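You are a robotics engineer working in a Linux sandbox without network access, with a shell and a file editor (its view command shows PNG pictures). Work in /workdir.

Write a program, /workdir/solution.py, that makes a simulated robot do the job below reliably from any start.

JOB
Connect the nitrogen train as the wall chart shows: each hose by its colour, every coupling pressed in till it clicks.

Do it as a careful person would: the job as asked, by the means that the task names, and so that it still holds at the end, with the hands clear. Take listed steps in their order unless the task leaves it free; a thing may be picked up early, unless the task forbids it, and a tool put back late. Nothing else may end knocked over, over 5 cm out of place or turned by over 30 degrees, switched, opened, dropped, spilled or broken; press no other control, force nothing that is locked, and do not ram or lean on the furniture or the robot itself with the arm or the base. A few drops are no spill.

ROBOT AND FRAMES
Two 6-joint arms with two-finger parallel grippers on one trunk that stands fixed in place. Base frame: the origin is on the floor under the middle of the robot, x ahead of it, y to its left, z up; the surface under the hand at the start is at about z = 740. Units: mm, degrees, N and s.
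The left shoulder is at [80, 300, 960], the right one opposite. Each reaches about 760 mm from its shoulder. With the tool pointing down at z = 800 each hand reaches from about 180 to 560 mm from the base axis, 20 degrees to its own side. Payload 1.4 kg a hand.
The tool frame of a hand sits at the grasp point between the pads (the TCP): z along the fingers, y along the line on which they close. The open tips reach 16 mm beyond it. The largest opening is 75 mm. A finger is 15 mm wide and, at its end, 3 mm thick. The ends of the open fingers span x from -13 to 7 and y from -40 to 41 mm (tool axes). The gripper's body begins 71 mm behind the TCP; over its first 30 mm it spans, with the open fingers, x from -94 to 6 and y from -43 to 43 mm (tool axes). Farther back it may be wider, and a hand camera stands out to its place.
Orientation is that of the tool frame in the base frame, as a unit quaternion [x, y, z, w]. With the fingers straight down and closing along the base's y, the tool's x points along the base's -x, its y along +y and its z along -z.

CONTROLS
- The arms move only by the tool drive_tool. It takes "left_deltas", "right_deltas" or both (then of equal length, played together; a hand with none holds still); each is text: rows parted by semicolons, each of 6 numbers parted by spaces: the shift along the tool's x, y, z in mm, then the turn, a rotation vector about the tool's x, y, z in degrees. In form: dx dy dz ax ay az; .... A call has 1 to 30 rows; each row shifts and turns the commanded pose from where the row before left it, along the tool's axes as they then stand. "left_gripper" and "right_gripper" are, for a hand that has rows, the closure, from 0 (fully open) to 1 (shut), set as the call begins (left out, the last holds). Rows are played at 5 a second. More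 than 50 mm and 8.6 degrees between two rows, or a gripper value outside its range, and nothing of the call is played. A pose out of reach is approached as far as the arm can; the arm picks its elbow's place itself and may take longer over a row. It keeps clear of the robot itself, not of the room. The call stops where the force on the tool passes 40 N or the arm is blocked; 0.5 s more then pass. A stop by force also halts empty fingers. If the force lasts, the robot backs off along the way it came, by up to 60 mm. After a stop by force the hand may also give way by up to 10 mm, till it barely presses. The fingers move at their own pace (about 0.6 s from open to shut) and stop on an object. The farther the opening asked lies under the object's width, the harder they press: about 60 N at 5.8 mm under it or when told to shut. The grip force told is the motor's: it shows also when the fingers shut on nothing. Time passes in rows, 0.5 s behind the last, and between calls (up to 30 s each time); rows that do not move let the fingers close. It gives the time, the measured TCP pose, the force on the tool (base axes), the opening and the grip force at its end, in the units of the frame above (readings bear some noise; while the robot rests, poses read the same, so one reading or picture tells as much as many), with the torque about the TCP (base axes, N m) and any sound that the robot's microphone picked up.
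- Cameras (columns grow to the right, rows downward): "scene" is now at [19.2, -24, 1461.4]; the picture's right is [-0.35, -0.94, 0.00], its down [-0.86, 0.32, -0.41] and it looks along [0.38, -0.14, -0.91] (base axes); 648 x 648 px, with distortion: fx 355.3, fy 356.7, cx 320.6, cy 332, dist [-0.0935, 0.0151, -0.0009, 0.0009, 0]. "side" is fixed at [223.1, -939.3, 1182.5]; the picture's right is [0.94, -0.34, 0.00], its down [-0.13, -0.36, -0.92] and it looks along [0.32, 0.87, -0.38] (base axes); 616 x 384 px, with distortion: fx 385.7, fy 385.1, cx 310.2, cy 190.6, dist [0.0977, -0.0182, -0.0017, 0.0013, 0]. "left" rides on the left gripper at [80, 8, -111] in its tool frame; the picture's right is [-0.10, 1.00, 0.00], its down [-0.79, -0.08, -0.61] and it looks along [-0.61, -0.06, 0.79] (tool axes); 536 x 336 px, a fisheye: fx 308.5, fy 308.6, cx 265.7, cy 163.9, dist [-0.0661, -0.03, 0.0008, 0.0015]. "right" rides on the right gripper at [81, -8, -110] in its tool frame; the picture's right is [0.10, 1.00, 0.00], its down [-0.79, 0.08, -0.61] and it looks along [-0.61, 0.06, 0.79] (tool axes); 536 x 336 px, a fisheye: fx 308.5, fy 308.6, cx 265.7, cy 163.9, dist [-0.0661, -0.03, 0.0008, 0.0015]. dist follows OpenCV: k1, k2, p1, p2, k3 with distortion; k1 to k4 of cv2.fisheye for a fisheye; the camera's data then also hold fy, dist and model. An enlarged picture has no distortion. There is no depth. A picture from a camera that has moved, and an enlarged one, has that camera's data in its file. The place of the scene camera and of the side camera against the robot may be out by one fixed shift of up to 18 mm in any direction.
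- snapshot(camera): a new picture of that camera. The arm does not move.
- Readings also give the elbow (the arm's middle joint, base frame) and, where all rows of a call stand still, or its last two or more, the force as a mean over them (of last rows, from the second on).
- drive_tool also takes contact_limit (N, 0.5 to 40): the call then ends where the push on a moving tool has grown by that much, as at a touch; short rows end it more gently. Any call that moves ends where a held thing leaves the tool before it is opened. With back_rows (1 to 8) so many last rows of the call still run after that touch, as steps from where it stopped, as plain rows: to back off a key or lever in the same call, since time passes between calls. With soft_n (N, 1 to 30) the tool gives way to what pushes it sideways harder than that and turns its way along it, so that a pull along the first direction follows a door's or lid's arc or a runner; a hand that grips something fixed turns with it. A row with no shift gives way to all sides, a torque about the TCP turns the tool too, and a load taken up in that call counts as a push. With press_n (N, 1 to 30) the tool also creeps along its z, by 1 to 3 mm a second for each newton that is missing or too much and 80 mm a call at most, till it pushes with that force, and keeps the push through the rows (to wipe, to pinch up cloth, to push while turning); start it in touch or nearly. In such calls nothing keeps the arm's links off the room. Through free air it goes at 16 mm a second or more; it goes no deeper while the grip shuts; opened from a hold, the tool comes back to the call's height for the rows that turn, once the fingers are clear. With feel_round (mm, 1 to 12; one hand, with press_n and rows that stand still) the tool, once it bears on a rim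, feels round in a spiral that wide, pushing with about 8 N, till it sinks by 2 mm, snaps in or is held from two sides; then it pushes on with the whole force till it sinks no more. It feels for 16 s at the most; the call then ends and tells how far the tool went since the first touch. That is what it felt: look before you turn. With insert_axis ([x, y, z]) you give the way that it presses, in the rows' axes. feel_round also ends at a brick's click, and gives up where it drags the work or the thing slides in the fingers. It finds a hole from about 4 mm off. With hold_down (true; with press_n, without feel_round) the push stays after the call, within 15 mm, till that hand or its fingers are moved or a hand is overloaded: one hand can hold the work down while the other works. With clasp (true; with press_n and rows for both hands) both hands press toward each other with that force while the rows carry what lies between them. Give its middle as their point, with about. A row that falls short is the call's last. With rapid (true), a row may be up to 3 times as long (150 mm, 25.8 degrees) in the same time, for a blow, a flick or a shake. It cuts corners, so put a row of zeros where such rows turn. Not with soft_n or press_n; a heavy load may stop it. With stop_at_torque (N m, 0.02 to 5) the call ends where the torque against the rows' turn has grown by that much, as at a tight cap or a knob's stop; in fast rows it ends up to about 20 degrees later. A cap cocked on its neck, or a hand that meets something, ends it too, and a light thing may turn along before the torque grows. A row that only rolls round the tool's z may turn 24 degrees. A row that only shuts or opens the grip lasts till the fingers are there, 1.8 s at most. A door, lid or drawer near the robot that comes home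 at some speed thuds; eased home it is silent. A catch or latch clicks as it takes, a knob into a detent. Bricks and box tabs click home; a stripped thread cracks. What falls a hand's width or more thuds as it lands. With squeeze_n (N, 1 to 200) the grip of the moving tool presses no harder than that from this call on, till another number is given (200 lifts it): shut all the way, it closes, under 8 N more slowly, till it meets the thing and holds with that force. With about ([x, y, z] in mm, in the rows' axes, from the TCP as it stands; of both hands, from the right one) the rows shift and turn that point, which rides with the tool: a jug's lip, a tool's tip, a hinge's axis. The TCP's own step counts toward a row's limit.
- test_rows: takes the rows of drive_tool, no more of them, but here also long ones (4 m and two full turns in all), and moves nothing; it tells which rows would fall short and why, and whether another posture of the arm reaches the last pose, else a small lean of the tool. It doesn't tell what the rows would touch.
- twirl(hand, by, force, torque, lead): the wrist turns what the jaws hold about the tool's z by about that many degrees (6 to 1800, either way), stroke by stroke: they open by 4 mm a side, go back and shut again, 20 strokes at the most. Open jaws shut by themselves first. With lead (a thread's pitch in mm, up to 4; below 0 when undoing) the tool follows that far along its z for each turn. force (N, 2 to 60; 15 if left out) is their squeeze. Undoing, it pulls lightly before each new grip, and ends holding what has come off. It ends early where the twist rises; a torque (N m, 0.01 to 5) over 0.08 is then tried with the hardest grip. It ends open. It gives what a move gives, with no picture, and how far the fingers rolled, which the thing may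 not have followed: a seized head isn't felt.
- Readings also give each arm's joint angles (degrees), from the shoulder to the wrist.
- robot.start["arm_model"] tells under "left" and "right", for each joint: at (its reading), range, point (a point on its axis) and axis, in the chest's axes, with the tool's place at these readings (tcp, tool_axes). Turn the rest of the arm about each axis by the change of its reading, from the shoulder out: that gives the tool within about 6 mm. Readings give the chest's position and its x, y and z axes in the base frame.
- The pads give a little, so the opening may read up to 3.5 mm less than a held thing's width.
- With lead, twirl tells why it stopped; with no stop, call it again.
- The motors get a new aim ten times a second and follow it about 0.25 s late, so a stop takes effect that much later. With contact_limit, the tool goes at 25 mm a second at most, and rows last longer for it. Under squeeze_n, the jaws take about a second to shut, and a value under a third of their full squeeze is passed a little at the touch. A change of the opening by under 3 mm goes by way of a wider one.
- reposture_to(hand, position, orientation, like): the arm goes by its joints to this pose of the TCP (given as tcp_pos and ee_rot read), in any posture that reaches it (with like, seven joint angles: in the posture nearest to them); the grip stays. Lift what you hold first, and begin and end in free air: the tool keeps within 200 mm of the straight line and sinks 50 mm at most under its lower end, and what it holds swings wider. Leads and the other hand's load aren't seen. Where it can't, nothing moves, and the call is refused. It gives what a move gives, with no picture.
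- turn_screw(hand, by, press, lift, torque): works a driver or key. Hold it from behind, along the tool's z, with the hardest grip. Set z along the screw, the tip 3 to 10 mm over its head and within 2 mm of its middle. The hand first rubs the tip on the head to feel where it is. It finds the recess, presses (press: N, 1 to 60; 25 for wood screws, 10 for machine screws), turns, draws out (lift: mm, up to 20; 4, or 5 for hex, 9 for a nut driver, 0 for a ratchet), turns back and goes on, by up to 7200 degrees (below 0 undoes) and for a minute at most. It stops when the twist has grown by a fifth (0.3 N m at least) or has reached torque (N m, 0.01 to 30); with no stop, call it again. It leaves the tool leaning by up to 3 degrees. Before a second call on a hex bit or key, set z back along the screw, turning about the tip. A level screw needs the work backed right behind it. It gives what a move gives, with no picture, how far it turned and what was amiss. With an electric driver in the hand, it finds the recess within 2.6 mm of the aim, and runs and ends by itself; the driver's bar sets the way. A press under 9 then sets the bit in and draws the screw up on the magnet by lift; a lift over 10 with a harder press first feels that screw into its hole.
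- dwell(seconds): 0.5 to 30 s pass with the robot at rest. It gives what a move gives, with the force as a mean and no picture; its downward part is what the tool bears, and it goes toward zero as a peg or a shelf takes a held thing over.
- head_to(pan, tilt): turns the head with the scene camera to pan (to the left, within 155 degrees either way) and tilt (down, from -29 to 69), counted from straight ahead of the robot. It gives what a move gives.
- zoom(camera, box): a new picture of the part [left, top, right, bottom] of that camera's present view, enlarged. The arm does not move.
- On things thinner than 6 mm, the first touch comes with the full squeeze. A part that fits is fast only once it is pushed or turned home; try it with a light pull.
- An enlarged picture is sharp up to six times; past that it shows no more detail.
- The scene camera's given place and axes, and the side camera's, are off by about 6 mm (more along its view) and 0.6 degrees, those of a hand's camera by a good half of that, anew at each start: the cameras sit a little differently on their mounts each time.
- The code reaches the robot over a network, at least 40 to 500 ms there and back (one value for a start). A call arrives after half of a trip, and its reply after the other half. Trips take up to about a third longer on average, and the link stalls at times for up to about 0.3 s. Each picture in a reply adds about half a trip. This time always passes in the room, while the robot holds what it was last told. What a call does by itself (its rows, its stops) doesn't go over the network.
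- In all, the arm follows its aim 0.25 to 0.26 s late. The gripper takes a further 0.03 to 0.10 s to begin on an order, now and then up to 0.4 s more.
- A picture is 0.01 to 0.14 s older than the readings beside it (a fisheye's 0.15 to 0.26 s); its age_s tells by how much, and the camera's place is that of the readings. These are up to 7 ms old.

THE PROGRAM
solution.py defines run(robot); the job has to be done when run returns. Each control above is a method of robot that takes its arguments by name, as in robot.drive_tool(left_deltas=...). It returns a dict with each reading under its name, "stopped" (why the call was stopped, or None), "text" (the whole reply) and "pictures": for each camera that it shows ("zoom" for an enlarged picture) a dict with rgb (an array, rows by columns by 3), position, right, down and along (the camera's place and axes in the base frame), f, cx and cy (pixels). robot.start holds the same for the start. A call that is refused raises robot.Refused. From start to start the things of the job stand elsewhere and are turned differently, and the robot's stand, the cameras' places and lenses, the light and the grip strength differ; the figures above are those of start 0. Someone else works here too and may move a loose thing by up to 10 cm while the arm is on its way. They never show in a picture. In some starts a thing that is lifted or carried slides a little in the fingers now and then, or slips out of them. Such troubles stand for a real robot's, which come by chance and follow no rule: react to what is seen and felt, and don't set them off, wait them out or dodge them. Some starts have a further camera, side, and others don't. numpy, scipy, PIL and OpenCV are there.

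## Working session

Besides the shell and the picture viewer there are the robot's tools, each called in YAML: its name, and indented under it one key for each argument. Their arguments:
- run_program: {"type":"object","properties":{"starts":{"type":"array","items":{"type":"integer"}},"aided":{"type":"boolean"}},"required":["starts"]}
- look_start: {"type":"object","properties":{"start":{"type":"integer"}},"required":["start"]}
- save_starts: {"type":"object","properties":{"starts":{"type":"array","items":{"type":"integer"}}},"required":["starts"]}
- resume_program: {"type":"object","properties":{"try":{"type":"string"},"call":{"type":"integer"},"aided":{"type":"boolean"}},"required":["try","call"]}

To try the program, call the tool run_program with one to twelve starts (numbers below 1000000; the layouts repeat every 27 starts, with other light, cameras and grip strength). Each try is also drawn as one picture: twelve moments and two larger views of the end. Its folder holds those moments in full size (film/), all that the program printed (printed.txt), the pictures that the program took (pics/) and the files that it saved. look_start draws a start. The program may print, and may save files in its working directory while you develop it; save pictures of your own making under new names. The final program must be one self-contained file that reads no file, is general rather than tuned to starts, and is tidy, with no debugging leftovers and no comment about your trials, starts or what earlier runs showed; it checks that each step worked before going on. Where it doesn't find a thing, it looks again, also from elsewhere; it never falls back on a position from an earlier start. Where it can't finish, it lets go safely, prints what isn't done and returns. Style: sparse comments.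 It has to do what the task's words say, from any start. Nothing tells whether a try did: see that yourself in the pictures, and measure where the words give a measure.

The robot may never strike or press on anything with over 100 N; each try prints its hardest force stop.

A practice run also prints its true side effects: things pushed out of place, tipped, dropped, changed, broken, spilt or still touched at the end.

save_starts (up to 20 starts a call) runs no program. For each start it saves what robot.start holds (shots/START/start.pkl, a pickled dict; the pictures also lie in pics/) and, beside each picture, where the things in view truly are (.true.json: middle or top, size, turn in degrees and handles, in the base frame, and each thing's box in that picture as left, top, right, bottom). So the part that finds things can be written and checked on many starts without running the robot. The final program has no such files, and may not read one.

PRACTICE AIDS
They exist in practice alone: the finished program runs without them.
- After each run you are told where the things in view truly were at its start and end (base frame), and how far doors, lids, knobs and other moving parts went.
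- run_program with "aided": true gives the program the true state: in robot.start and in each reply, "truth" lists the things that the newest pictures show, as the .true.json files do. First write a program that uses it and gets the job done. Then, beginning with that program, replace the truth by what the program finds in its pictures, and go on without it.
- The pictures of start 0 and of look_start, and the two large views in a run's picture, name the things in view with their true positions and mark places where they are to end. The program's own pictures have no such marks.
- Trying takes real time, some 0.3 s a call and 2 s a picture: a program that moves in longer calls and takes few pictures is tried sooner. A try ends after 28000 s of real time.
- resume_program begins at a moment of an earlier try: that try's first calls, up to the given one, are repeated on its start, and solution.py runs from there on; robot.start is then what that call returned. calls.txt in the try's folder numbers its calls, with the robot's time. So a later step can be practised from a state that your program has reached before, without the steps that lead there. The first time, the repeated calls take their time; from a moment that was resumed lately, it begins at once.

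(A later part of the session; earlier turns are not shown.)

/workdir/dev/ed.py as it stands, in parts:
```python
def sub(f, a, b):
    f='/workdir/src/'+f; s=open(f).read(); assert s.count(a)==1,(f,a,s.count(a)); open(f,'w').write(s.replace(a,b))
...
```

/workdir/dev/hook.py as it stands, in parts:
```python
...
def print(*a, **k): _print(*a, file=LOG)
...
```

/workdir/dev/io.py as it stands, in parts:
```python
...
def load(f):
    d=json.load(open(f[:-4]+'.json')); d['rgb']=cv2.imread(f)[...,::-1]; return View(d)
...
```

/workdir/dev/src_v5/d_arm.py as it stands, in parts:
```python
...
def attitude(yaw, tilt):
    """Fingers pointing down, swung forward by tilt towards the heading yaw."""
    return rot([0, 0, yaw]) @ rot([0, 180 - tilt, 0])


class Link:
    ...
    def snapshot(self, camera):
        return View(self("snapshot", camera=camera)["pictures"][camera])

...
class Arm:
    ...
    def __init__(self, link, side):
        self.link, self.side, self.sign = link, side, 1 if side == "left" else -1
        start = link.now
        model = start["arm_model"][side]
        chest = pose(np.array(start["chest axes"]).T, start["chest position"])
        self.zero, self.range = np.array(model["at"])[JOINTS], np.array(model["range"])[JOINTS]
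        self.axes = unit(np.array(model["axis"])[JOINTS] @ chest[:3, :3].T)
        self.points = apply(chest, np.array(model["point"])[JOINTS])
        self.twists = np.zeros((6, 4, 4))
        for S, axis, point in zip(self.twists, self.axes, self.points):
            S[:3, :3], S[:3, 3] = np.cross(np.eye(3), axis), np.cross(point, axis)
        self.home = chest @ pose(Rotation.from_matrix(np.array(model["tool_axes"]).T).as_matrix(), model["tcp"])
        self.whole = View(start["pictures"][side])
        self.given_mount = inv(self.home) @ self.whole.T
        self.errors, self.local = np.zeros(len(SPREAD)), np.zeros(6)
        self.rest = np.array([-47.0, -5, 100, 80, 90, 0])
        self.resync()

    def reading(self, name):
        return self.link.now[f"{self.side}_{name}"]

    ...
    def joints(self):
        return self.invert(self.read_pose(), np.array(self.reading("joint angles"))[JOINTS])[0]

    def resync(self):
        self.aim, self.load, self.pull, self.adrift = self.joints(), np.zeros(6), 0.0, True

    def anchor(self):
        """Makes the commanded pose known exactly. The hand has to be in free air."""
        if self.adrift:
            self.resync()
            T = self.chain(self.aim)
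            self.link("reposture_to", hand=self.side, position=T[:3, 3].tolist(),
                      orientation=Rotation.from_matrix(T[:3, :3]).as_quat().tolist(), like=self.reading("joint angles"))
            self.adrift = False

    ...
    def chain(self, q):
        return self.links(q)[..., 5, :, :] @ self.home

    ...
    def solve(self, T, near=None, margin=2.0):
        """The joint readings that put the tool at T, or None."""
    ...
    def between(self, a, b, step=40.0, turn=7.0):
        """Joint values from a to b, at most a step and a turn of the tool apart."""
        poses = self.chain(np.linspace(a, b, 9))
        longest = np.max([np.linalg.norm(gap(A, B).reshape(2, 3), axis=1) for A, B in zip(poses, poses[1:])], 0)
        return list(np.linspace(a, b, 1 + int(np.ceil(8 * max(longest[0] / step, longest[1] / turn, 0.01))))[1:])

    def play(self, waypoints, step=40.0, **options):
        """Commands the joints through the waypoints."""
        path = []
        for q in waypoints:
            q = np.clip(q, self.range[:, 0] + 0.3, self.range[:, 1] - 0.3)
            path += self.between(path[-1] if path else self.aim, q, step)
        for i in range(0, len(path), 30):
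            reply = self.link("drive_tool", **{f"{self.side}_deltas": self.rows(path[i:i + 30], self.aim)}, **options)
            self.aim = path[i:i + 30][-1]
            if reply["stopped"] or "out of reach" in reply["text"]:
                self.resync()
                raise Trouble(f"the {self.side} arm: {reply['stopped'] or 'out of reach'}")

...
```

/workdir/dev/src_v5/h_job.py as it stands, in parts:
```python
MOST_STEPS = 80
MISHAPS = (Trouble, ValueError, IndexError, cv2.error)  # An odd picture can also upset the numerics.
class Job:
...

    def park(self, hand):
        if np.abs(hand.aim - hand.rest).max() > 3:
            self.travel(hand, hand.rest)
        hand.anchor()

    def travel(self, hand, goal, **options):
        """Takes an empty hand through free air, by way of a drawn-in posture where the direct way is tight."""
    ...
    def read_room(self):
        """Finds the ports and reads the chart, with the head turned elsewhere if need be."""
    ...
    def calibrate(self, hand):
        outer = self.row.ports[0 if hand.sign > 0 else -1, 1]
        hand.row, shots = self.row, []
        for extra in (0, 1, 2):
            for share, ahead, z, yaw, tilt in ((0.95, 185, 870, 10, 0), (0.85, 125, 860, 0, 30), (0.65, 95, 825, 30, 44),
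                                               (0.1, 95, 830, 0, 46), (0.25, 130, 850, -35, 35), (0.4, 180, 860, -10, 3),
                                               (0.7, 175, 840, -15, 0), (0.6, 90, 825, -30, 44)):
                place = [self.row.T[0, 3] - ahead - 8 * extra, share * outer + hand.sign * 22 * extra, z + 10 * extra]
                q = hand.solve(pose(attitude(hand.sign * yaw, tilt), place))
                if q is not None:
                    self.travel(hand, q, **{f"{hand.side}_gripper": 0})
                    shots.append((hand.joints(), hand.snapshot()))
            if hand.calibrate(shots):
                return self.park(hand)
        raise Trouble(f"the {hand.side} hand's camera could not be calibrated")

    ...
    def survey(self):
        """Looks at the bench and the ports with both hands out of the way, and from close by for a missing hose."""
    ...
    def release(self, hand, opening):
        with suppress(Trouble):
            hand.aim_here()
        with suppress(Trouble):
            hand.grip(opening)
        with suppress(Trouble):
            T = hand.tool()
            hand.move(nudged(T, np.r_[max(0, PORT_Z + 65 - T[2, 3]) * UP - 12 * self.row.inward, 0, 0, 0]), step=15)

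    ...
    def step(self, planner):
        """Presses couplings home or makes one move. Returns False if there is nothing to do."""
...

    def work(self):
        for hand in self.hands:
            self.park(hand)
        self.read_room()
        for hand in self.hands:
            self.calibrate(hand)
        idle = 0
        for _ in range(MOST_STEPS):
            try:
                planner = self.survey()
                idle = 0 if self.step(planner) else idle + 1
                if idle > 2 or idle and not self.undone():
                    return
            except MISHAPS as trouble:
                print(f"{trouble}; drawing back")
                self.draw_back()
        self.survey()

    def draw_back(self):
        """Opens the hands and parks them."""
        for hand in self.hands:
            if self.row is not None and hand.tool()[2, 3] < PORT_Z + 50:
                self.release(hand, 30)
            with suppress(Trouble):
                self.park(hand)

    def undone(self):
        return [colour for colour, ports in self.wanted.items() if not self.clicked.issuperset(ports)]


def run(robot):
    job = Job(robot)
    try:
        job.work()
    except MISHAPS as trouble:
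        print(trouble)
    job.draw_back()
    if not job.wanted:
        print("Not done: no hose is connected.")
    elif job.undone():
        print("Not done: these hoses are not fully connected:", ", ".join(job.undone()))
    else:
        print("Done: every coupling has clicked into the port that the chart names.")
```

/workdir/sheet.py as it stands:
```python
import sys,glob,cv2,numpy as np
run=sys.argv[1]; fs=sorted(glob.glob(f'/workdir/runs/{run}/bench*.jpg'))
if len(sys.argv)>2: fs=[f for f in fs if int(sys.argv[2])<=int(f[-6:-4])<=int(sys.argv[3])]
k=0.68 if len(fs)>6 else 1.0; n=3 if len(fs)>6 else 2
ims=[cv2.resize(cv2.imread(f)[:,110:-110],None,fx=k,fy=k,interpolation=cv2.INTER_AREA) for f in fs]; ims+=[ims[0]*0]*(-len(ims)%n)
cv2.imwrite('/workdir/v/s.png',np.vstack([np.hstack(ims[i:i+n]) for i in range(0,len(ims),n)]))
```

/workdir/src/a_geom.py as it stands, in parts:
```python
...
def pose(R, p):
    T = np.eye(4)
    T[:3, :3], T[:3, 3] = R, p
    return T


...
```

```bash
cd /workdir && python3 - <<'E'
exec(open('/workdir/dev/ed.py').read())
sub('d_arm.py',"""            self.resync()
            T = self.chain(self.aim)
""","""            self.resync()
            self.aim = self.within(self.aim, 3)
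            T = self.chain(self.aim)
""")
sub('d_arm.py',"""    def anchor(self):
        \"\"\"Makes the commanded pose known exactly. The hand has to be in free air.\"\"\"
""","""    def within(self, q, margin):
        return np.clip(q, self.range[:, 0] + margin, self.range[:, 1] - margin)

    def anchor(self):
        \"\"\"Makes the commanded pose known exactly, with no joint at its end. The hand has to be in free air.\"\"\"
""")
sub('d_arm.py',"""            q = np.clip(q, self.range[:, 0] + 0.3, self.range[:, 1] - 0.3)
            path += self.between(path[-1] if path else self.aim, q, step)
""","""            path += self.between(path[-1] if path else self.aim, self.within(q, 0.3), step)
""")
sub('h_job.py',"""    def park(self, hand):
""","""    def park(self, hand):
        if np.any(hand.aim != hand.within(hand.aim, 1)):
            hand.anchor()
""")
sub('h_job.py',"""                q = hand.solve(pose(attitude(hand.sign * yaw, tilt), place))
                if q is not None:
                    self.travel(hand, q, **{f"{hand.side}_gripper": 0})
                    shots.append((hand.joints(), hand.snapshot()))
""","""                if (q := hand.solve(pose(attitude(hand.sign * yaw, tilt), place))) is not None:
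                    with suppress(Trouble):
                        self.travel(hand, q, **{f"{hand.side}_gripper": 0})
                        shots.append((hand.joints(), hand.snapshot()))
""")
between('h_job.py',"    def work(self):","    def draw_back(self):",'''    def prepare(self):
        for hand in self.hands:
            self.park(hand)
        self.read_room()
        for hand in self.hands:
            self.calibrate(hand)
        return True

    def attempt(self, task):
        """What the task returns, or None if it meets with a mishap."""
        try:
            return task()
        except MISHAPS as trouble:
            print(f"{trouble}; drawing back")
            self.draw_back()
            return None

    def work(self):
        if not any(self.attempt(self.prepare) for _ in range(3)):
            return
        idle = 0
        for _ in range(MOST_STEPS):
            idle = idle + 1 if self.attempt(lambda: self.step(self.survey())) is False else 0
            if idle > 2 or idle and not self.undone():
                return
        self.attempt(self.survey)

''')
sub('h_job.py',"""    try:
        job.work()
    except MISHAPS as trouble:
        print(trouble)
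""","""    job.work()
""")
sub('h_job.py',"""            with suppress(Trouble):
                self.park(hand)""","""            with suppress(*MISHAPS):
                self.park(hand)""")
E
python3 - <<'E'
import pickle
st=pickle.load(open('/workdir/shots/6/start.pkl','rb'))
print(st['arm_model']['left']['range'],st['arm_model']['right']['range'],st['left_joint angles'],st['right_joint angles'])
E
grep -c "" src/*.py | tail -1; ./build.sh dev; cat log.sh
```

```text
[[-148.0, 173.0], [-88.0, 118.0], [0.0, 0.0], [2.0, 175.0], [-88.0, 88.0], [2.0, 178.0], [-118.0, 118.0]] [[-148.0, 173.0], [-88.0, 118.0], [0.0, 0.0], [2.0, 175.0], [-88.0, 88.0], [2.0, 178.0], [-118.0, 118.0]] [9.5, 5.2, 0.0, 87.0, 89.1, 89.4, 9.4] [-0.3, 26.5, 0.0, 93.4, 59.3, 89.5, -0.5]
src/h_job.py:280
#!/bin/sh
# compact log: log.sh RUN_startS
grep -v "haul\|grip 1[45]\|calib" /workdir/runs/$1/log.txt | sed 's/true-nom//; s/SURVEY \([0-9]*\) .*)/S\1/; s/ sweep None//; s/ retreat (0,0)//; s/ tilt44//; s/ turn0//; s/ open32//; s/ st-3 / /; s/^\[\([0-9]*\) [0-9]*s\]/\1/' | cut -c1-${2:-150}
```

run_program:
  starts: [1005,537,543,544,547,550,553,554,555,557,559,566]
  aided: true

```text
start 1005: the program ran to its end; ended at 835 s after 548 calls; force stops 0; side effects: none; picture: runs/048_start1005/film.png
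truly, at the start (base frame, mm): blue hose middle [335.0, 160.0, 751.0]; blue coupling middle [425.0, 221.0, 747.0], turned -69.0 degrees; blue coupling middle [443.0, 174.0, 747.0], turned -69.0 degrees; red hose middle [318.0, 322.0, 743.0]; red coupling middle [399.0, 389.0, 747.0], turned -64.0 degrees; red coupling middle [420.0, 344.0, 747.0], turned -64.0 degrees; yellow hose middle [240.0, -107.0, 745.0]; yellow coupling middle [339.0, -62.0, 747.0], turned -77.0 degrees; yellow coupling middle [339.0, -111.0, 748.0], turned -78.0 degrees; green hose middle [263.0, 145.0, 743.0]; green coupling middle [364.0, 115.0, 747.0], turned -121.0 degrees; green coupling middle [338.0, 72.0, 747.0], turned -121.0 degrees; black hose middle [297.0, -179.0, 743.0]; black coupling middle [393.0, -220.0, 747.0], turned -127.0 degrees; black coupling middle [363.0, -260.0, 747.0], turned -127.0 degrees
truly, at the end (base frame, mm): blue hose middle [404.0, 310.0, 765.0]; blue coupling middle [498.0, 413.0, 782.0], turned -88.0 degrees; blue coupling middle [498.0, 252.0, 782.0], turned -90.0 degrees; red hose middle [408.0, 264.0, 770.0]; red coupling middle [498.0, 361.0, 781.0], turned -90.0 degrees; red coupling middle [498.0, 144.0, 782.0], turned -92.0 degrees; yellow hose middle [407.0, -16.0, 768.0]; yellow coupling middle [498.0, 91.0, 782.0], turned -89.0 degrees; yellow coupling middle [498.0, -126.0, 782.0], turned -91.0 degrees; green hose middle [403.0, -85.0, 763.0]; green coupling middle [498.0, 8.0, 782.0], turned -89.0 degrees; green coupling middle [498.0, -178.0, 782.0], turned -91.0 degrees; black hose middle [411.0, -166.0, 771.0]; black coupling middle [498.0, -44.0, 782.0], turned -88.0 degrees; black coupling middle [498.0, -287.0, 782.0], turned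 -91.0 degrees
clicked 10 setbacks {'blue': 0.5, 'green': 0.5} steps 22 real 1856

start 537: the program ran to its end; ended at 671 s after 418 calls; force stops 0; side effects: none; picture: runs/048_start537/film.png
truly, at the start (base frame, mm): blue hose middle [269.0, 55.0, 743.0]; blue coupling middle [364.0, 100.0, 747.0], turned -78.0 degrees; blue coupling middle [374.0, 51.0, 747.0], turned -78.0 degrees; red hose middle [286.0, 197.0, 743.0]; red coupling middle [390.0, 203.0, 747.0], turned -101.0 degrees; red coupling middle [381.0, 154.0, 747.0], turned -101.0 degrees; yellow hose middle [305.0, -283.0, 746.0]; yellow coupling middle [413.0, -240.0, 747.0], turned -79.0 degrees; yellow coupling middle [399.0, -299.0, 747.0], turned -81.0 degrees; green hose middle [308.0, -141.0, 743.0]; green coupling middle [381.0, -65.0, 747.0], turned -58.0 degrees; green coupling middle [408.0, -107.0, 747.0], turned -57.0 degrees; black hose middle [261.0, -376.0, 744.0]; black coupling middle [352.0, -336.0, 748.0], turned -84.0 degrees; black coupling middle [372.0, -388.0, 747.0], turned -83.0 degrees
truly, at the end (base frame, mm): blue hose middle [350.0, 183.0, 765.0]; blue coupling middle [448.0, 263.0, 782.0], turned -90.0 degrees; blue coupling middle [448.0, 103.0, 782.0], turned -90.0 degrees; red hose middle [356.0, 104.0, 769.0]; red coupling middle [448.0, 211.0, 782.0], turned -89.0 degrees; red coupling middle [448.0, -6.0, 782.0], turned -92.0 degrees; yellow hose middle [357.0, -168.0, 767.0]; yellow coupling middle [448.0, -59.0, 782.0], turned -89.0 degrees; yellow coupling middle [448.0, -276.0, 782.0], turned -91.0 degrees; green hose middle [353.0, -235.0, 765.0]; green coupling middle [448.0, -142.0, 782.0], turned -89.0 degrees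; green coupling middle [448.0, -328.0, 782.0], turned -90.0 degrees; black hose middle [362.0, -316.0, 768.0]; black coupling middle [448.0, -194.0, 782.0], turned -88.0 degrees; black coupling middle [448.0, -437.0, 782.0], turned -91.0 degrees
clicked 10 setbacks {'black': 0.5, 'yellow': 0.5} steps 22 real 1482

start 543: the program ran to its end; ended at 653 s after 453 calls; force stops 0; side effects: none; picture: runs/048_start543/film.png
truly, at the start (base frame, mm): blue hose middle [305.0, 141.0, 743.0]; blue coupling middle [405.0, 113.0, 747.0], turned -120.0 degrees; blue coupling middle [381.0, 69.0, 747.0], turned -120.0 degrees; red hose middle [378.0, 168.0, 748.0]; red coupling middle [485.0, 167.0, 747.0], turned -99.0 degrees; red coupling middle [477.0, 118.0, 747.0], turned -99.0 degrees; yellow hose middle [266.0, -275.0, 743.0]; yellow coupling middle [366.0, -244.0, 747.0], turned -87.0 degrees; yellow coupling middle [369.0, -294.0, 747.0], turned -87.0 degrees; green hose middle [350.0, 2.0, 743.0]; green coupling middle [455.0, -1.0, 747.0], turned -106.0 degrees; green coupling middle [441.0, -50.0, 747.0], turned -106.0 degrees; black hose middle [269.0, -393.0, 743.0]; black coupling middle [373.0, -382.0, 747.0], turned -98.0 degrees; black coupling middle [367.0, -432.0, 747.0], turned -98.0 degrees
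truly, at the end (base frame, mm): blue hose middle [400.0, 182.0, 769.0]; blue coupling middle [498.0, 263.0, 782.0], turned -89.0 degrees; blue coupling middle [498.0, 103.0, 782.0], turned -90.0 degrees; red hose middle [404.0, 105.0, 769.0]; red coupling middle [498.0, 211.0, 782.0], turned -89.0 degrees; red coupling middle [498.0, -6.0, 782.0], turned -91.0 degrees; yellow hose middle [407.0, -169.0, 766.0]; yellow coupling middle [498.0, -59.0, 782.0], turned -89.0 degrees; yellow coupling middle [498.0, -276.0, 782.0], turned -91.0 degrees; green hose middle [404.0, -235.0, 762.0]; green coupling middle [498.0, -142.0, 782.0], turned -89.0 degrees; green coupling middle [498.0, -328.0, 782.0], turned -91.0 degrees; black hose middle [411.0, -316.0, 771.0]; black coupling middle [498.0, -194.0, 782.0], turned -88.0 degrees; black coupling middle [498.0, -437.0, 782.0], turned -91.0 degrees
clicked 10 setbacks {'blue': 0.5} steps 21 real 1459

start 544: the program ran to its end; ended at 776 s after 534 calls; force stops 0; side effects: none; picture: runs/048_start544/film.png
truly, at the start (base frame, mm): blue hose middle [260.0, 145.0, 745.0]; blue coupling middle [333.0, 218.0, 747.0], turned -61.0 degrees; blue coupling middle [370.0, 166.0, 747.0], turned -69.0 degrees; red hose middle [298.0, 308.0, 743.0]; red coupling middle [384.0, 368.0, 747.0], turned -69.0 degrees; red coupling middle [402.0, 321.0, 747.0], turned -69.0 degrees; yellow hose middle [333.0, -121.0, 743.0]; yellow coupling middle [437.0, -139.0, 747.0], turned -114.0 degrees; yellow coupling middle [417.0, -185.0, 747.0], turned -114.0 degrees; green hose middle [241.0, 110.0, 745.0]; green coupling middle [334.0, 57.0, 748.0], turned -131.0 degrees; green coupling middle [300.0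, 29.0, 747.0], turned -129.0 degrees; black hose middle [282.0, -317.0, 743.0]; black coupling middle [383.0, -289.0, 747.0], turned -89.0 degrees; black coupling middle [384.0, -339.0, 747.0], turned -89.0 degrees
truly, at the end (base frame, mm): blue hose middle [359.0, 257.0, 763.0]; blue coupling middle [448.0, 363.0, 782.0], turned -89.0 degrees; blue coupling middle [448.0, 203.0, 782.0], turned -90.0 degrees; red hose middle [358.0, 213.0, 765.0]; red coupling middle [448.0, 311.0, 782.0], turned -90.0 degrees; red coupling middle [448.0, 94.0, 782.0], turned -92.0 degrees; yellow hose middle [357.0, -68.0, 767.0]; yellow coupling middle [448.0, 41.0, 782.0], turned -88.0 degrees; yellow coupling middle [448.0, -176.0, 782.0], turned -91.0 degrees; green hose middle [353.0, -135.0, 763.0]; green coupling middle [448.0, -42.0, 782.0], turned -89.0 degrees; green coupling middle [448.0, -228.0, 782.0], turned -91.0 degrees; black hose middle [361.0, -216.0, 771.0]; black coupling middle [448.0, -94.0, 782.0], turned -88.0 degrees; black coupling middle [448.0, -337.0, 782.0], turned -92.0 degrees
clicked 10 setbacks {'green': 1.0, 'yellow': 0.5, 'red': 0.5} steps 24 real 1765

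start 547: the program ran to its end; ended at 863 s after 495 calls; force stops 0; side effects: none; picture: runs/048_start547/film.png
truly, at the start (base frame, mm): blue hose middle [259.0, 55.0, 743.0]; blue coupling middle [325.0, 136.0, 747.0], turned -53.0 degrees; blue coupling middle [355.0, 96.0, 747.0], turned -53.0 degrees; red hose middle [279.0, 330.0, 743.0]; red coupling middle [380.0, 304.0, 747.0], turned -118.0 degrees; red coupling middle [356.0, 260.0, 747.0], turned -118.0 degrees; yellow hose middle [232.0, -233.0, 747.0]; yellow coupling middle [306.0, -173.0, 747.0], turned -68.0 degrees; yellow coupling middle [343.0, -206.0, 748.0], turned -67.0 degrees; green hose middle [304.0, -50.0, 743.0]; green coupling middle [379.0, 22.0, 747.0], turned -60.0 degrees; green coupling middle [405.0, -21.0, 747.0], turned -60.0 degrees; black hose middle [229.0, -264.0, 743.0]; black coupling middle [334.0, -283.0, 747.0], turned -114.0 degrees; black coupling middle [308.0, -330.0, 747.0], turned -114.0 degrees
truly, at the end (base frame, mm): blue hose middle [358.0, 208.0, 765.0]; blue coupling middle [448.0, 313.0, 782.0], turned -88.0 degrees; blue coupling middle [449.0, 152.0, 782.0], turned -90.0 degrees; red hose middle [357.0, 162.0, 766.0]; red coupling middle [448.0, 261.0, 782.0], turned -88.0 degrees; red coupling middle [448.0, 44.0, 782.0], turned -92.0 degrees; yellow hose middle [357.0, -120.0, 769.0]; yellow coupling middle [448.0, -9.0, 782.0], turned -88.0 degrees; yellow coupling middle [448.0, -226.0, 782.0], turned -91.0 degrees; green hose middle [359.0, -201.0, 768.0]; green coupling middle [448.0, -92.0, 782.0], turned -89.0 degrees; green coupling middle [448.0, -278.0, 782.0], turned -90.0 degrees; black hose middle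 [362.0, -254.0, 773.0]; black coupling middle [448.0, -144.0, 782.0], turned -89.0 degrees; black coupling middle [448.0, -387.0, 782.0], turned -93.0 degrees; funnel middle [-60.0, 790.0, 962.0], turned -160.0 degrees
clicked 10 setbacks {'blue': 0.5} steps 21 real 1876

start 550: the program ran to its end; ended at 1004 s after 584 calls; force stops 0; side effects: none; picture: runs/048_start550/film.png
truly, at the start (base frame, mm): blue hose middle [332.0, -6.0, 743.0]; blue coupling middle [403.0, 71.0, 747.0], turned -57.0 degrees; blue coupling middle [431.0, 29.0, 747.0], turned -57.0 degrees; red hose middle [268.0, 170.0, 743.0]; red coupling middle [368.0, 200.0, 747.0], turned -87.0 degrees; red coupling middle [371.0, 150.0, 747.0], turned -87.0 degrees; yellow hose middle [235.0, -234.0, 743.0]; yellow coupling middle [333.0, -272.0, 747.0], turned -125.0 degrees; yellow coupling middle [304.0, -313.0, 747.0], turned -125.0 degrees; green hose middle [295.0, -216.0, 749.0]; green coupling middle [382.0, -150.0, 747.0], turned -66.0 degrees; green coupling middle [403.0, -196.0, 747.0], turned -66.0 degrees; black hose middle [312.0, -479.0, 743.0]; black coupling middle [411.0, -442.0, 747.0], turned -83.0 degrees; black coupling middle [416.0, -492.0, 747.0], turned -83.0 degrees
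truly, at the end (base frame, mm): blue hose middle [350.0, 129.0, 766.0]; blue coupling middle [448.0, 213.0, 781.0], turned -90.0 degrees; blue coupling middle [448.0, 53.0, 782.0], turned -90.0 degrees; red hose middle [357.0, 52.0, 766.0]; red coupling middle [448.0, 161.0, 782.0], turned -89.0 degrees; red coupling middle [448.0, -56.0, 782.0], turned -90.0 degrees; yellow hose middle [357.0, -217.0, 769.0]; yellow coupling middle [448.0, -109.0, 782.0], turned -90.0 degrees; yellow coupling middle [448.0, -326.0, 782.0], turned -91.0 degrees; green hose middle [350.0, -284.0, 765.0]; green coupling middle [448.0, -192.0, 782.0], turned -90.0 degrees; green coupling middle [448.0, -378.0, 782.0], turned -90.0 degrees; black hose middle [361.0, -367.0, 773.0]; black coupling middle [448.0, -244.0, 782.0], turned -88.0 degrees; black coupling middle [448.0, -487.0, 782.0], turned -90.0 degrees; funnel middle [-60.0, 690.0, 962.0], turned -160.0 degrees
clicked 10 setbacks {'red': 1.5, 'blue': 0.5} steps 23 real 2196

start 553: the program ran to its end; ended at 908 s after 503 calls; force stops 0; side effects: none; picture: runs/048_start553/film.png
truly, at the start (base frame, mm): blue hose middle [365.0, 68.0, 743.0]; blue coupling middle [458.0, 117.0, 747.0], turned -76.0 degrees; blue coupling middle [470.0, 69.0, 747.0], turned -76.0 degrees; red hose middle [339.0, 187.0, 743.0]; red coupling middle [431.0, 237.0, 747.0], turned -75.0 degrees; red coupling middle [444.0, 189.0, 747.0], turned -75.0 degrees; yellow hose middle [282.0, -162.0, 745.0]; yellow coupling middle [378.0, -129.0, 748.0], turned -85.0 degrees; yellow coupling middle [389.0, -172.0, 747.0], turned -82.0 degrees; green hose middle [323.0, -83.0, 743.0]; green coupling middle [400.0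, -11.0, 747.0], turned -61.0 degrees; green coupling middle [424.0, -55.0, 747.0], turned -60.0 degrees; black hose middle [367.0, -257.0, 743.0]; black coupling middle [473.0, -241.0, 747.0], turned -95.0 degrees; black coupling middle [465.0, -290.0, 747.0], turned -93.0 degrees
truly, at the end (base frame, mm): blue hose middle [408.0, 209.0, 766.0]; blue coupling middle [498.0, 313.0, 782.0], turned -89.0 degrees; blue coupling middle [498.0, 152.0, 782.0], turned -90.0 degrees; red hose middle [407.0, 162.0, 767.0]; red coupling middle [498.0, 261.0, 782.0], turned -90.0 degrees; red coupling middle [498.0, 44.0, 782.0], turned -92.0 degrees; yellow hose middle [417.0, -139.0, 772.0]; yellow coupling middle [498.0, -9.0, 782.0], turned -88.0 degrees; yellow coupling middle [498.0, -226.0, 782.0], turned -90.0 degrees; green hose middle [402.0, -185.0, 766.0]; green coupling middle [498.0, -92.0, 782.0], turned -89.0 degrees; green coupling middle [498.0, -278.0, 782.0], turned -91.0 degrees; black hose middle [418.0, -251.0, 768.0]; black coupling middle [498.0, -144.0, 782.0], turned -90.0 degrees; black coupling middle [498.0, -387.0, 782.0], turned -92.0 degrees; funnel middle [-10.0, 790.0, 962.0], turned -160.0 degrees
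clicked 10 setbacks {'yellow': 1.0, 'blue': 0.5} steps 23 real 1869

start 554: the program ran to its end; ended at 615 s after 423 calls; force stops 0; side effects: none; picture: runs/048_start554/film.png
truly, at the start (base frame, mm): blue hose middle [287.0, 133.0, 748.0]; blue coupling middle [376.0, 87.0, 748.0], turned -134.0 degrees; blue coupling middle [348.0, 41.0, 747.0], turned -134.0 degrees; red hose middle [261.0, 183.0, 743.0]; red coupling middle [339.0, 253.0, 747.0], turned -62.0 degrees; red coupling middle [363.0, 209.0, 747.0], turned -62.0 degrees; yellow hose middle [227.0, -153.0, 743.0]; yellow coupling middle [332.0, -146.0, 747.0], turned -100.0 degrees; yellow coupling middle [323.0, -196.0, 747.0], turned -100.0 degrees; green hose middle [335.0, -62.0, 743.0]; green coupling middle [429.0, -14.0, 747.0], turned -77.0 degrees; green coupling middle [440.0, -63.0, 747.0], turned -77.0 degrees; black hose middle [319.0, -411.0, 743.0]; black coupling middle [395.0, -339.0, 747.0], turned -60.0 degrees; black coupling middle [419.0, -383.0, 747.0], turned -60.0 degrees
truly, at the end (base frame, mm): blue hose middle [350.0, 232.0, 766.0]; blue coupling middle [448.0, 313.0, 782.0], turned -89.0 degrees; blue coupling middle [448.0, 153.0, 782.0], turned -90.0 degrees; red hose middle [356.0, 153.0, 770.0]; red coupling middle [448.0, 261.0, 782.0], turned -89.0 degrees; red coupling middle [448.0, 44.0, 782.0], turned -91.0 degrees; yellow hose middle [357.0, -119.0, 767.0]; yellow coupling middle [448.0, -9.0, 782.0], turned -88.0 degrees; yellow coupling middle [448.0, -226.0, 782.0], turned -90.0 degrees; green hose middle [353.0, -185.0, 763.0]; green coupling middle [448.0, -92.0, 782.0], turned -90.0 degrees; green coupling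 middle [448.0, -278.0, 782.0], turned -90.0 degrees; black hose middle [361.0, -266.0, 771.0]; black coupling middle [448.0, -144.0, 782.0], turned -88.0 degrees; black coupling middle [448.0, -387.0, 782.0], turned -91.0 degrees
clicked 10 setbacks {'yellow': 0.5} steps 21 real 1368

start 555: the program ran to its end; ended at 656 s after 466 calls; force stops 0; side effects: none; picture: runs/048_start555/film.png
truly, at the start (base frame, mm): blue hose middle [329.0, 125.0, 743.0]; blue coupling middle [438.0, 115.0, 747.0], turned -106.0 degrees; blue coupling middle [414.0, 75.0, 747.0], turned -105.0 degrees; red hose middle [340.0, 265.0, 743.0]; red coupling middle [441.0, 254.0, 747.0], turned -111.0 degrees; red coupling middle [429.0, 205.0, 747.0], turned -111.0 degrees; yellow hose middle [361.0, -300.0, 743.0]; yellow coupling middle [423.0, -216.0, 747.0], turned -50.0 degrees; yellow coupling middle [455.0, -254.0, 747.0], turned -50.0 degrees; green hose middle [385.0, -1.0, 743.0]; green coupling middle [484.0, -33.0, 747.0], turned -122.0 degrees; green coupling middle [458.0, -75.0, 747.0], turned -122.0 degrees; black hose middle [306.0, -454.0, 743.0]; black coupling middle [385.0, -384.0, 747.0], turned -62.0 degrees; black coupling middle [408.0, -429.0, 747.0], turned -62.0 degrees
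truly, at the end (base frame, mm): blue hose middle [408.0, 157.0, 764.0]; blue coupling middle [498.0, 263.0, 782.0], turned -90.0 degrees; blue coupling middle [498.0, 103.0, 781.0], turned -90.0 degrees; red hose middle [408.0, 112.0, 768.0]; red coupling middle [498.0, 211.0, 782.0], turned -89.0 degrees; red coupling middle [498.0, -6.0, 782.0], turned -91.0 degrees; yellow hose middle [407.0, -169.0, 767.0]; yellow coupling middle [498.0, -59.0, 782.0], turned -89.0 degrees; yellow coupling middle [498.0, -276.0, 782.0], turned -91.0 degrees; green hose middle [403.0, -235.0, 763.0]; green coupling middle [498.0, -142.0, 782.0], turned -89.0 degrees; green coupling middle [498.0, -328.0, 782.0], turned -91.0 degrees; black hose middle [411.0, -316.0, 771.0]; black coupling middle [498.0, -194.0, 782.0], turned -88.0 degrees; black coupling middle [498.0, -437.0, 782.0], turned -90.0 degrees
clicked 10 setbacks {'green': 0.5} steps 21 real 1479

start 557: the program ran to its end; ended at 843 s after 586 calls; force stops 0; side effects: none; picture: runs/048_start557/film.png
truly, at the start (base frame, mm): blue hose middle [331.0, 63.0, 743.0]; blue coupling middle [433.0, 86.0, 747.0], turned -91.0 degrees; blue coupling middle [432.0, 36.0, 747.0], turned -91.0 degrees; red hose middle [348.0, 283.0, 743.0]; red coupling middle [451.0, 304.0, 747.0], turned -92.0 degrees; red coupling middle [449.0, 254.0, 747.0], turned -92.0 degrees; yellow hose middle [338.0, -154.0, 746.0]; yellow coupling middle [435.0, -144.0, 748.0], turned -97.0 degrees; yellow coupling middle [441.0, -170.0, 747.0], turned -87.0 degrees; green hose middle [297.0, -128.0, 745.0]; green coupling middle [356.0, -37.0, 747.0], turned -44.0 degrees; green coupling middle [368.0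, -67.0, 747.0], turned -34.0 degrees; black hose middle [242.0, -373.0, 743.0]; black coupling middle [322.0, -305.0, 747.0], turned -63.0 degrees; black coupling middle [344.0, -349.0, 747.0], turned -63.0 degrees
truly, at the end (base frame, mm): blue hose middle [400.0, 233.0, 764.0]; blue coupling middle [498.0, 313.0, 782.0], turned -89.0 degrees; blue coupling middle [498.0, 153.0, 781.0], turned -90.0 degrees; red hose middle [406.0, 153.0, 768.0]; red coupling middle [498.0, 261.0, 782.0], turned -88.0 degrees; red coupling middle [498.0, 44.0, 782.0], turned -92.0 degrees; yellow hose middle [422.0, -145.0, 780.0]; yellow coupling middle [498.0, -226.0, 782.0], turned 88.0 degrees; yellow coupling middle [498.0, -10.0, 782.0], turned 95.0 degrees; green hose middle [429.0, -161.0, 770.0]; green coupling middle [498.0, -92.0, 782.0], turned -90.0 degrees; green coupling middle [498.0, -277.0, 782.0], turned -94.0 degrees; black hose middle [420.0, -249.0, 777.0]; black coupling middle [498.0, -143.0, 782.0], turned -91.0 degrees; black coupling middle [498.0, -387.0, 782.0], turned -92.0 degrees; funnel middle [-10.0, 790.0, 962.0], turned -160.0 degrees
clicked 10 setbacks {'green': 1.5, 'red': 0.5, 'yellow': 1.5} steps 28 real 2074

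start 559: the program ran to its end; ended at 789 s after 519 calls; force stops 0; side effects: none; picture: runs/048_start559/film.png
truly, at the start (base frame, mm): blue hose middle [289.0, 78.0, 743.0]; blue coupling middle [386.0, 98.0, 747.0], turned -90.0 degrees; blue coupling middle [391.0, 78.0, 747.0], turned -79.0 degrees; red hose middle [328.0, 196.0, 743.0]; red coupling middle [425.0, 237.0, 747.0], turned -83.0 degrees; red coupling middle [432.0, 188.0, 747.0], turned -78.0 degrees; yellow hose middle [320.0, -238.0, 746.0]; yellow coupling middle [422.0, -205.0, 747.0], turned -85.0 degrees; yellow coupling middle [420.0, -251.0, 747.0], turned -83.0 degrees; green hose middle [281.0, -31.0, 743.0]; green coupling middle [386.0, -18.0, 747.0], turned -97.0 degrees; green coupling middle [380.0, -68.0, 747.0], turned -97.0 degrees; black hose middle [241.0, -311.0, 743.0]; black coupling middle [349.0, -290.0, 754.0], turned -92.0 degrees; black coupling middle [336.0, -350.0, 747.0], turned -95.0 degrees
truly, at the end (base frame, mm): blue hose middle [400.0, 234.0, 766.0]; blue coupling middle [498.0, 313.0, 782.0], turned -90.0 degrees; blue coupling middle [498.0, 153.0, 782.0], turned -90.0 degrees; red hose middle [407.0, 154.0, 768.0]; red coupling middle [498.0, 261.0, 782.0], turned -90.0 degrees; red coupling middle [498.0, 44.0, 782.0], turned -92.0 degrees; yellow hose middle [407.0, -119.0, 767.0]; yellow coupling middle [498.0, -9.0, 782.0], turned -89.0 degrees; yellow coupling middle [498.0, -226.0, 782.0], turned -91.0 degrees; green hose middle [403.0, -184.0, 764.0]; green coupling middle [498.0, -92.0, 782.0], turned -90.0 degrees; green coupling middle [498.0, -278.0, 782.0], turned -91.0 degrees; black hose middle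 [411.0, -266.0, 772.0]; black coupling middle [498.0, -144.0, 782.0], turned -88.0 degrees; black coupling middle [498.0, -387.0, 782.0], turned -91.0 degrees; funnel middle [-10.0, 790.0, 962.0], turned -160.0 degrees
clicked 10 setbacks {'black': 0.5, 'yellow': 0.5, 'blue': 0.5} steps 24 real 1842

start 566: the program ran to its end; ended at 667 s after 460 calls; force stops 0; side effects: none; picture: runs/048_start566/film.png
truly, at the start (base frame, mm): blue hose middle [280.0, 99.0, 743.0]; blue coupling middle [376.0, 141.0, 747.0], turned -80.0 degrees; blue coupling middle [384.0, 92.0, 747.0], turned -80.0 degrees; red hose middle [233.0, 253.0, 743.0]; red coupling middle [337.0, 260.0, 747.0], turned -100.0 degrees; red coupling middle [329.0, 210.0, 747.0], turned -100.0 degrees; yellow hose middle [305.0, -93.0, 747.0]; yellow coupling middle [406.0, -129.0, 748.0], turned -122.0 degrees; yellow coupling middle [376.0, -163.0, 747.0], turned -119.0 degrees; green hose middle [301.0, -80.0, 743.0]; green coupling middle [363.0, 0.0, 747.0], turned -55.0 degrees; green coupling middle [408.0, -43.0, 747.0], turned -58.0 degrees; black hose middle [331.0, -253.0, 743.0]; black coupling middle [435.0, -240.0, 747.0], turned -97.0 degrees; black coupling middle [429.0, -289.0, 747.0], turned -96.0 degrees
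truly, at the end (base frame, mm): blue hose middle [350.0, 233.0, 764.0]; blue coupling middle [448.0, 313.0, 782.0], turned -89.0 degrees; blue coupling middle [448.0, 153.0, 782.0], turned -90.0 degrees; red hose middle [356.0, 153.0, 769.0]; red coupling middle [448.0, 261.0, 782.0], turned -89.0 degrees; red coupling middle [448.0, 44.0, 782.0], turned -92.0 degrees; yellow hose middle [358.0, -118.0, 764.0]; yellow coupling middle [448.0, -9.0, 782.0], turned -89.0 degrees; yellow coupling middle [448.0, -226.0, 782.0], turned -91.0 degrees; green hose middle [361.0, -205.0, 771.0]; green coupling middle [448.0, -92.0, 782.0], turned -89.0 degrees; green coupling middle [448.0, -278.0, 782.0], turned -90.0 degrees; black hose middle [362.0, -259.0, 768.0]; black coupling middle [448.0, -144.0, 782.0], turned -89.0 degrees; black coupling middle [448.0, -387.0, 782.0], turned -92.0 degrees; funnel middle [-60.0, 790.0, 962.0], turned -160.0 degrees
clicked 10 setbacks {'red': 0.5, 'green': 0.5} steps 22 real 1522
```

```bash
cd /workdir; rm -rf dev/src_v6; cp -r src dev/src_v6; grep -c "trying again\|drawing back" runs/048_*/log.txt; ./log.sh 048_start557 170 | grep -v "PRESS\|pressed"; python3 sheet.py 048_start557
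```

```text
runs/048_start1005/log.txt:0
runs/048_start537/log.txt:0
runs/048_start543/log.txt:0
runs/048_start544/log.txt:0
runs/048_start547/log.txt:0
runs/048_start550/log.txt:1
runs/048_start553/log.txt:0
runs/048_start554/log.txt:0
runs/048_start555/log.txt:0
runs/048_start557/log.txt:0
runs/048_start559/log.txt:0
runs/048_start566/log.txt:0
47 S1  
47 LAY right green(158,-328,48) open25 cost5 route 4
50    seen 0.96 [-6.2 -3.6  0.   0. ]
62 S2  
62 PLUG left blue(81,-201,-0) cost-2 0 False route 4
81    probe 0 0.0,0.0 -> -0.1,0.7 3N:3.3 12N:5.1 0N:3.5 pull 1.9  [-1.4  0.5  1.5] yaw -0 pitch 0 
89    probe 0 0.0,-2.3 -> 0.3,-1.4 3N:5.2 12N:11.9 21N:15.5 pull 0.4  [-1.5  0.   1.5] yaw -0 pitch 0 SNAP
95 S3 0:12.0 
95 PLUG left blue(105,-116,-54) cost-3 2 True route 4
113    probe 2 0.2,-0.8 -> 1.6,1.1 3N:3.0 12N:10.1 21N:12.0 pull 0.8  [0.3 0.3 0. ] yaw -1 pitch -0 SNAP
119 S4 0:12.0 2:11.5 
119 LAY left red(67,-35,-4) cost-5 route 4
135 S5 0:12.0 2:11.5 
135 PLUG left red(63,12,16) st-6 cost28 sweep (-16,0) retreat (-41,0) 1 False route 4
166    probe 1 0.7,-0.1 -> 3.0,1.0 3N:4.9 12N:11.8 21N:15.2 pull 2.2  [-0.8 -0.4 -1.1] yaw -1 pitch -0 SNAP
172 S6 1:11.5 0:11.5 2:11.5 
172 PLUG left red(48,-94,-16) cost-4 3 True route 6
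195    probe 3 1.3,0.2 -> 2.8,1.0 3N:2.8 12N:9.6 21N:12.1 pull 1.4  [ 0.2 -0.2 -0.2] yaw -0 pitch -5 SNAP
201 S7 1:12.0 3:11.5 0:11.5 2:11.5 
201 PLUG right black(172,-640,26) turn18 open36 cost4 9 False route 4
203    locate 2 [ 0.5 -3.   0.1  0.  -0.  -0.2]
204    seen 0.82 [-3.8 -3.2  0.   2.5]
218    probe 9 0.0,0.0 -> 1.2,1.0 3N:3.5 12N:10.2 21N:13.5 pull 1.2  [-1.2 -0.1  0.3] yaw 0 pitch 1 SNAP
224 S8 1:12.0 3:11.5 0:11.5 2:11.5 9:12.0 
224 PLUG right black(159,-560,74) cost-6 6 True route 4
243    probe 6 0.7,0.6 -> -1.7,-1.9 3N:-0.4 12N:5.3 21N:10.4 pull 0.9  [2.7 1.6 1.4] yaw -0 pitch -4 SNAP
249 S9 1:12.0 3:11.5 0:11.5 2:11.5 6:11.5 9:12.0 
249 LAY right green(149,-427,-0) open25 cost6 route 4
266 S10 1:12.0 3:11.5 0:11.5 2:11.5 6:11.5 9:12.0 
266 LAY right green(115,-361,10) cost-2 route 4
269    seen 0.99 [-2.  -2.7  0.   0. ]
281 S11 1:12.0 3:11.5 0:11.5 2:11.5 6:11.5 9:12.5 
281 PLUG right green(107,-325,8) cost-1 5 False route 4
291    locate 3 [-0.9  2.5 -0.5  0.   0.   0.1]
298    probe 5 -0.2,-0.3 -> -1.5,-1.8 3N:0.7 12N:2.0 0N:-0.6 pull 0.2  [0.6 1.  1.1] yaw -1 pitch -0 
306    probe 5 0.8,1.8 -> -0.2,1.0 3N:2.1 12N:7.7 21N:11.9 pull 2.0  [ 1.6 -2.2 -0.8] yaw -1 pitch 2 SNAP
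313 S12 1:12.0 3:11.5 5:12.0 0:11.5 2:11.5 6:12.0 9:12.0 
313 PLUG right green(118,-443,-36) st1 open25 cost24 sweep (-8,0) retreat (-22,0) 8 True route 6
316    seen 0.96 [-4.2  0.7  0.   2.5]
338    probe 8 -0.2,0.1 -> 0.4,-1.0 3N:1.8 12N:6.2 21N:11.5 pull 0.4  [2.  1.6 1.4] yaw -0 pitch -7 SNAP
344 S13 1:12.0 3:11.5 5:12.0 8:11.0 0:11.5 2:11.5 6:11.5 9:12.5 
344 LAY right yellow(134,-618,-122) tilt0 cost23 sweep (-0,-8) retreat (-0,-8) route 4
347    seen 0.96 [-1.9 -1.7  0.   9.5]
358    grip 13.6 miss [1.2 1.  2.2]  [ 3.3 -0.8  1.5] yaw -9 pitch 14
371 S14 1:12.0 3:11.5 5:12.0 8:11.0 0:11.5 2:11.5 6:11.5 9:12.0 
371 LAY right yellow(117,-510,-34) st12 cost5 sweep (-0,0) route 4
374    seen 0.98 [ 7.4 -1.1  0.   3. ]
378 S15 1:12.0 3:11.5 5:12.0 8:11.0 0:11.5 2:11.5 6:11.5 9:12.0 
378 LAY right yellow(112,-515,-31) cost-1 sweep (-0,0) route 4
390    settle 5 [ 2.7 -0.3  3.1] load [-0.4  1.1 -0.4  1.3 -2.4  0.6]
402 S16 1:12.0 3:11.5 5:12.0 8:11.0 0:11.5 2:11.5 6:11.5 9:12.0 
402 LAY right yellow(79,-622,-22) st12 cost-1 route 4
405    seen 0.91 [ 3.9  3.7  0.  -2.5]
417 S17 1:12.0 3:11.5 5:12.0 8:11.0 0:11.5 2:11.5 6:12.0 9:11.5 
417 PLUG right yellow(83,-609,-44) cost-7 4 False route 6
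444    probe 4 -0.1,-0.2 -> -1.9,0.1 3N:2.2 12N:4.9 21N:8.5 24N:9.0 26N:13.8 pull 4.3  [ 0.1 -0.6  1.5] yaw 180 pitch -5 SNAP
451 S18 1:12.0 3:11.5 4:12.5 5:12.0 8:12.0 0:11.5 2:11.5 6:12.0 9:12.5 
451 PLUG right yellow(131,-572,-80) cost-6 7 True route 4
472    probe 7 -0.4,-0.1 -> -1.9,-0.6 3N:0.4 12N:2.6 0N:0.7 pull 2.1  [2.6 2.9 1.7] yaw 179 pitch -6 
480    probe 7 1.2,1.1 -> -1.6,-0.6 3N:0.9 12N:6.2 21N:10.7 pull 1.9  [2.  1.  1.1] yaw 179 pitch -5 SNAP
486 SURVEY 19  1:12.0 3:11.5 4:12.5 7:12.0 5:12.0 8:11.5 0:11.5 2:11.5 6:11.5 9:12.5 
486 TRUE 498 498 498 498 498 498 498 498 498 498
586 SURVEY 20  1:12.0 3:12.0 4:12.5 7:12.5 5:11.5 8:12.0 0:12.0 2:11.5 6:12.0 9:12.5 
586 TRUE 498 498 498 498 498 498 498 498 498 498
Done: every coupling has clicked into the port that the chart names.
586 clicked 10 setbacks {'green': 1.5, 'red': 0.5, 'yellow': 1.5} steps 28 real 2074
```

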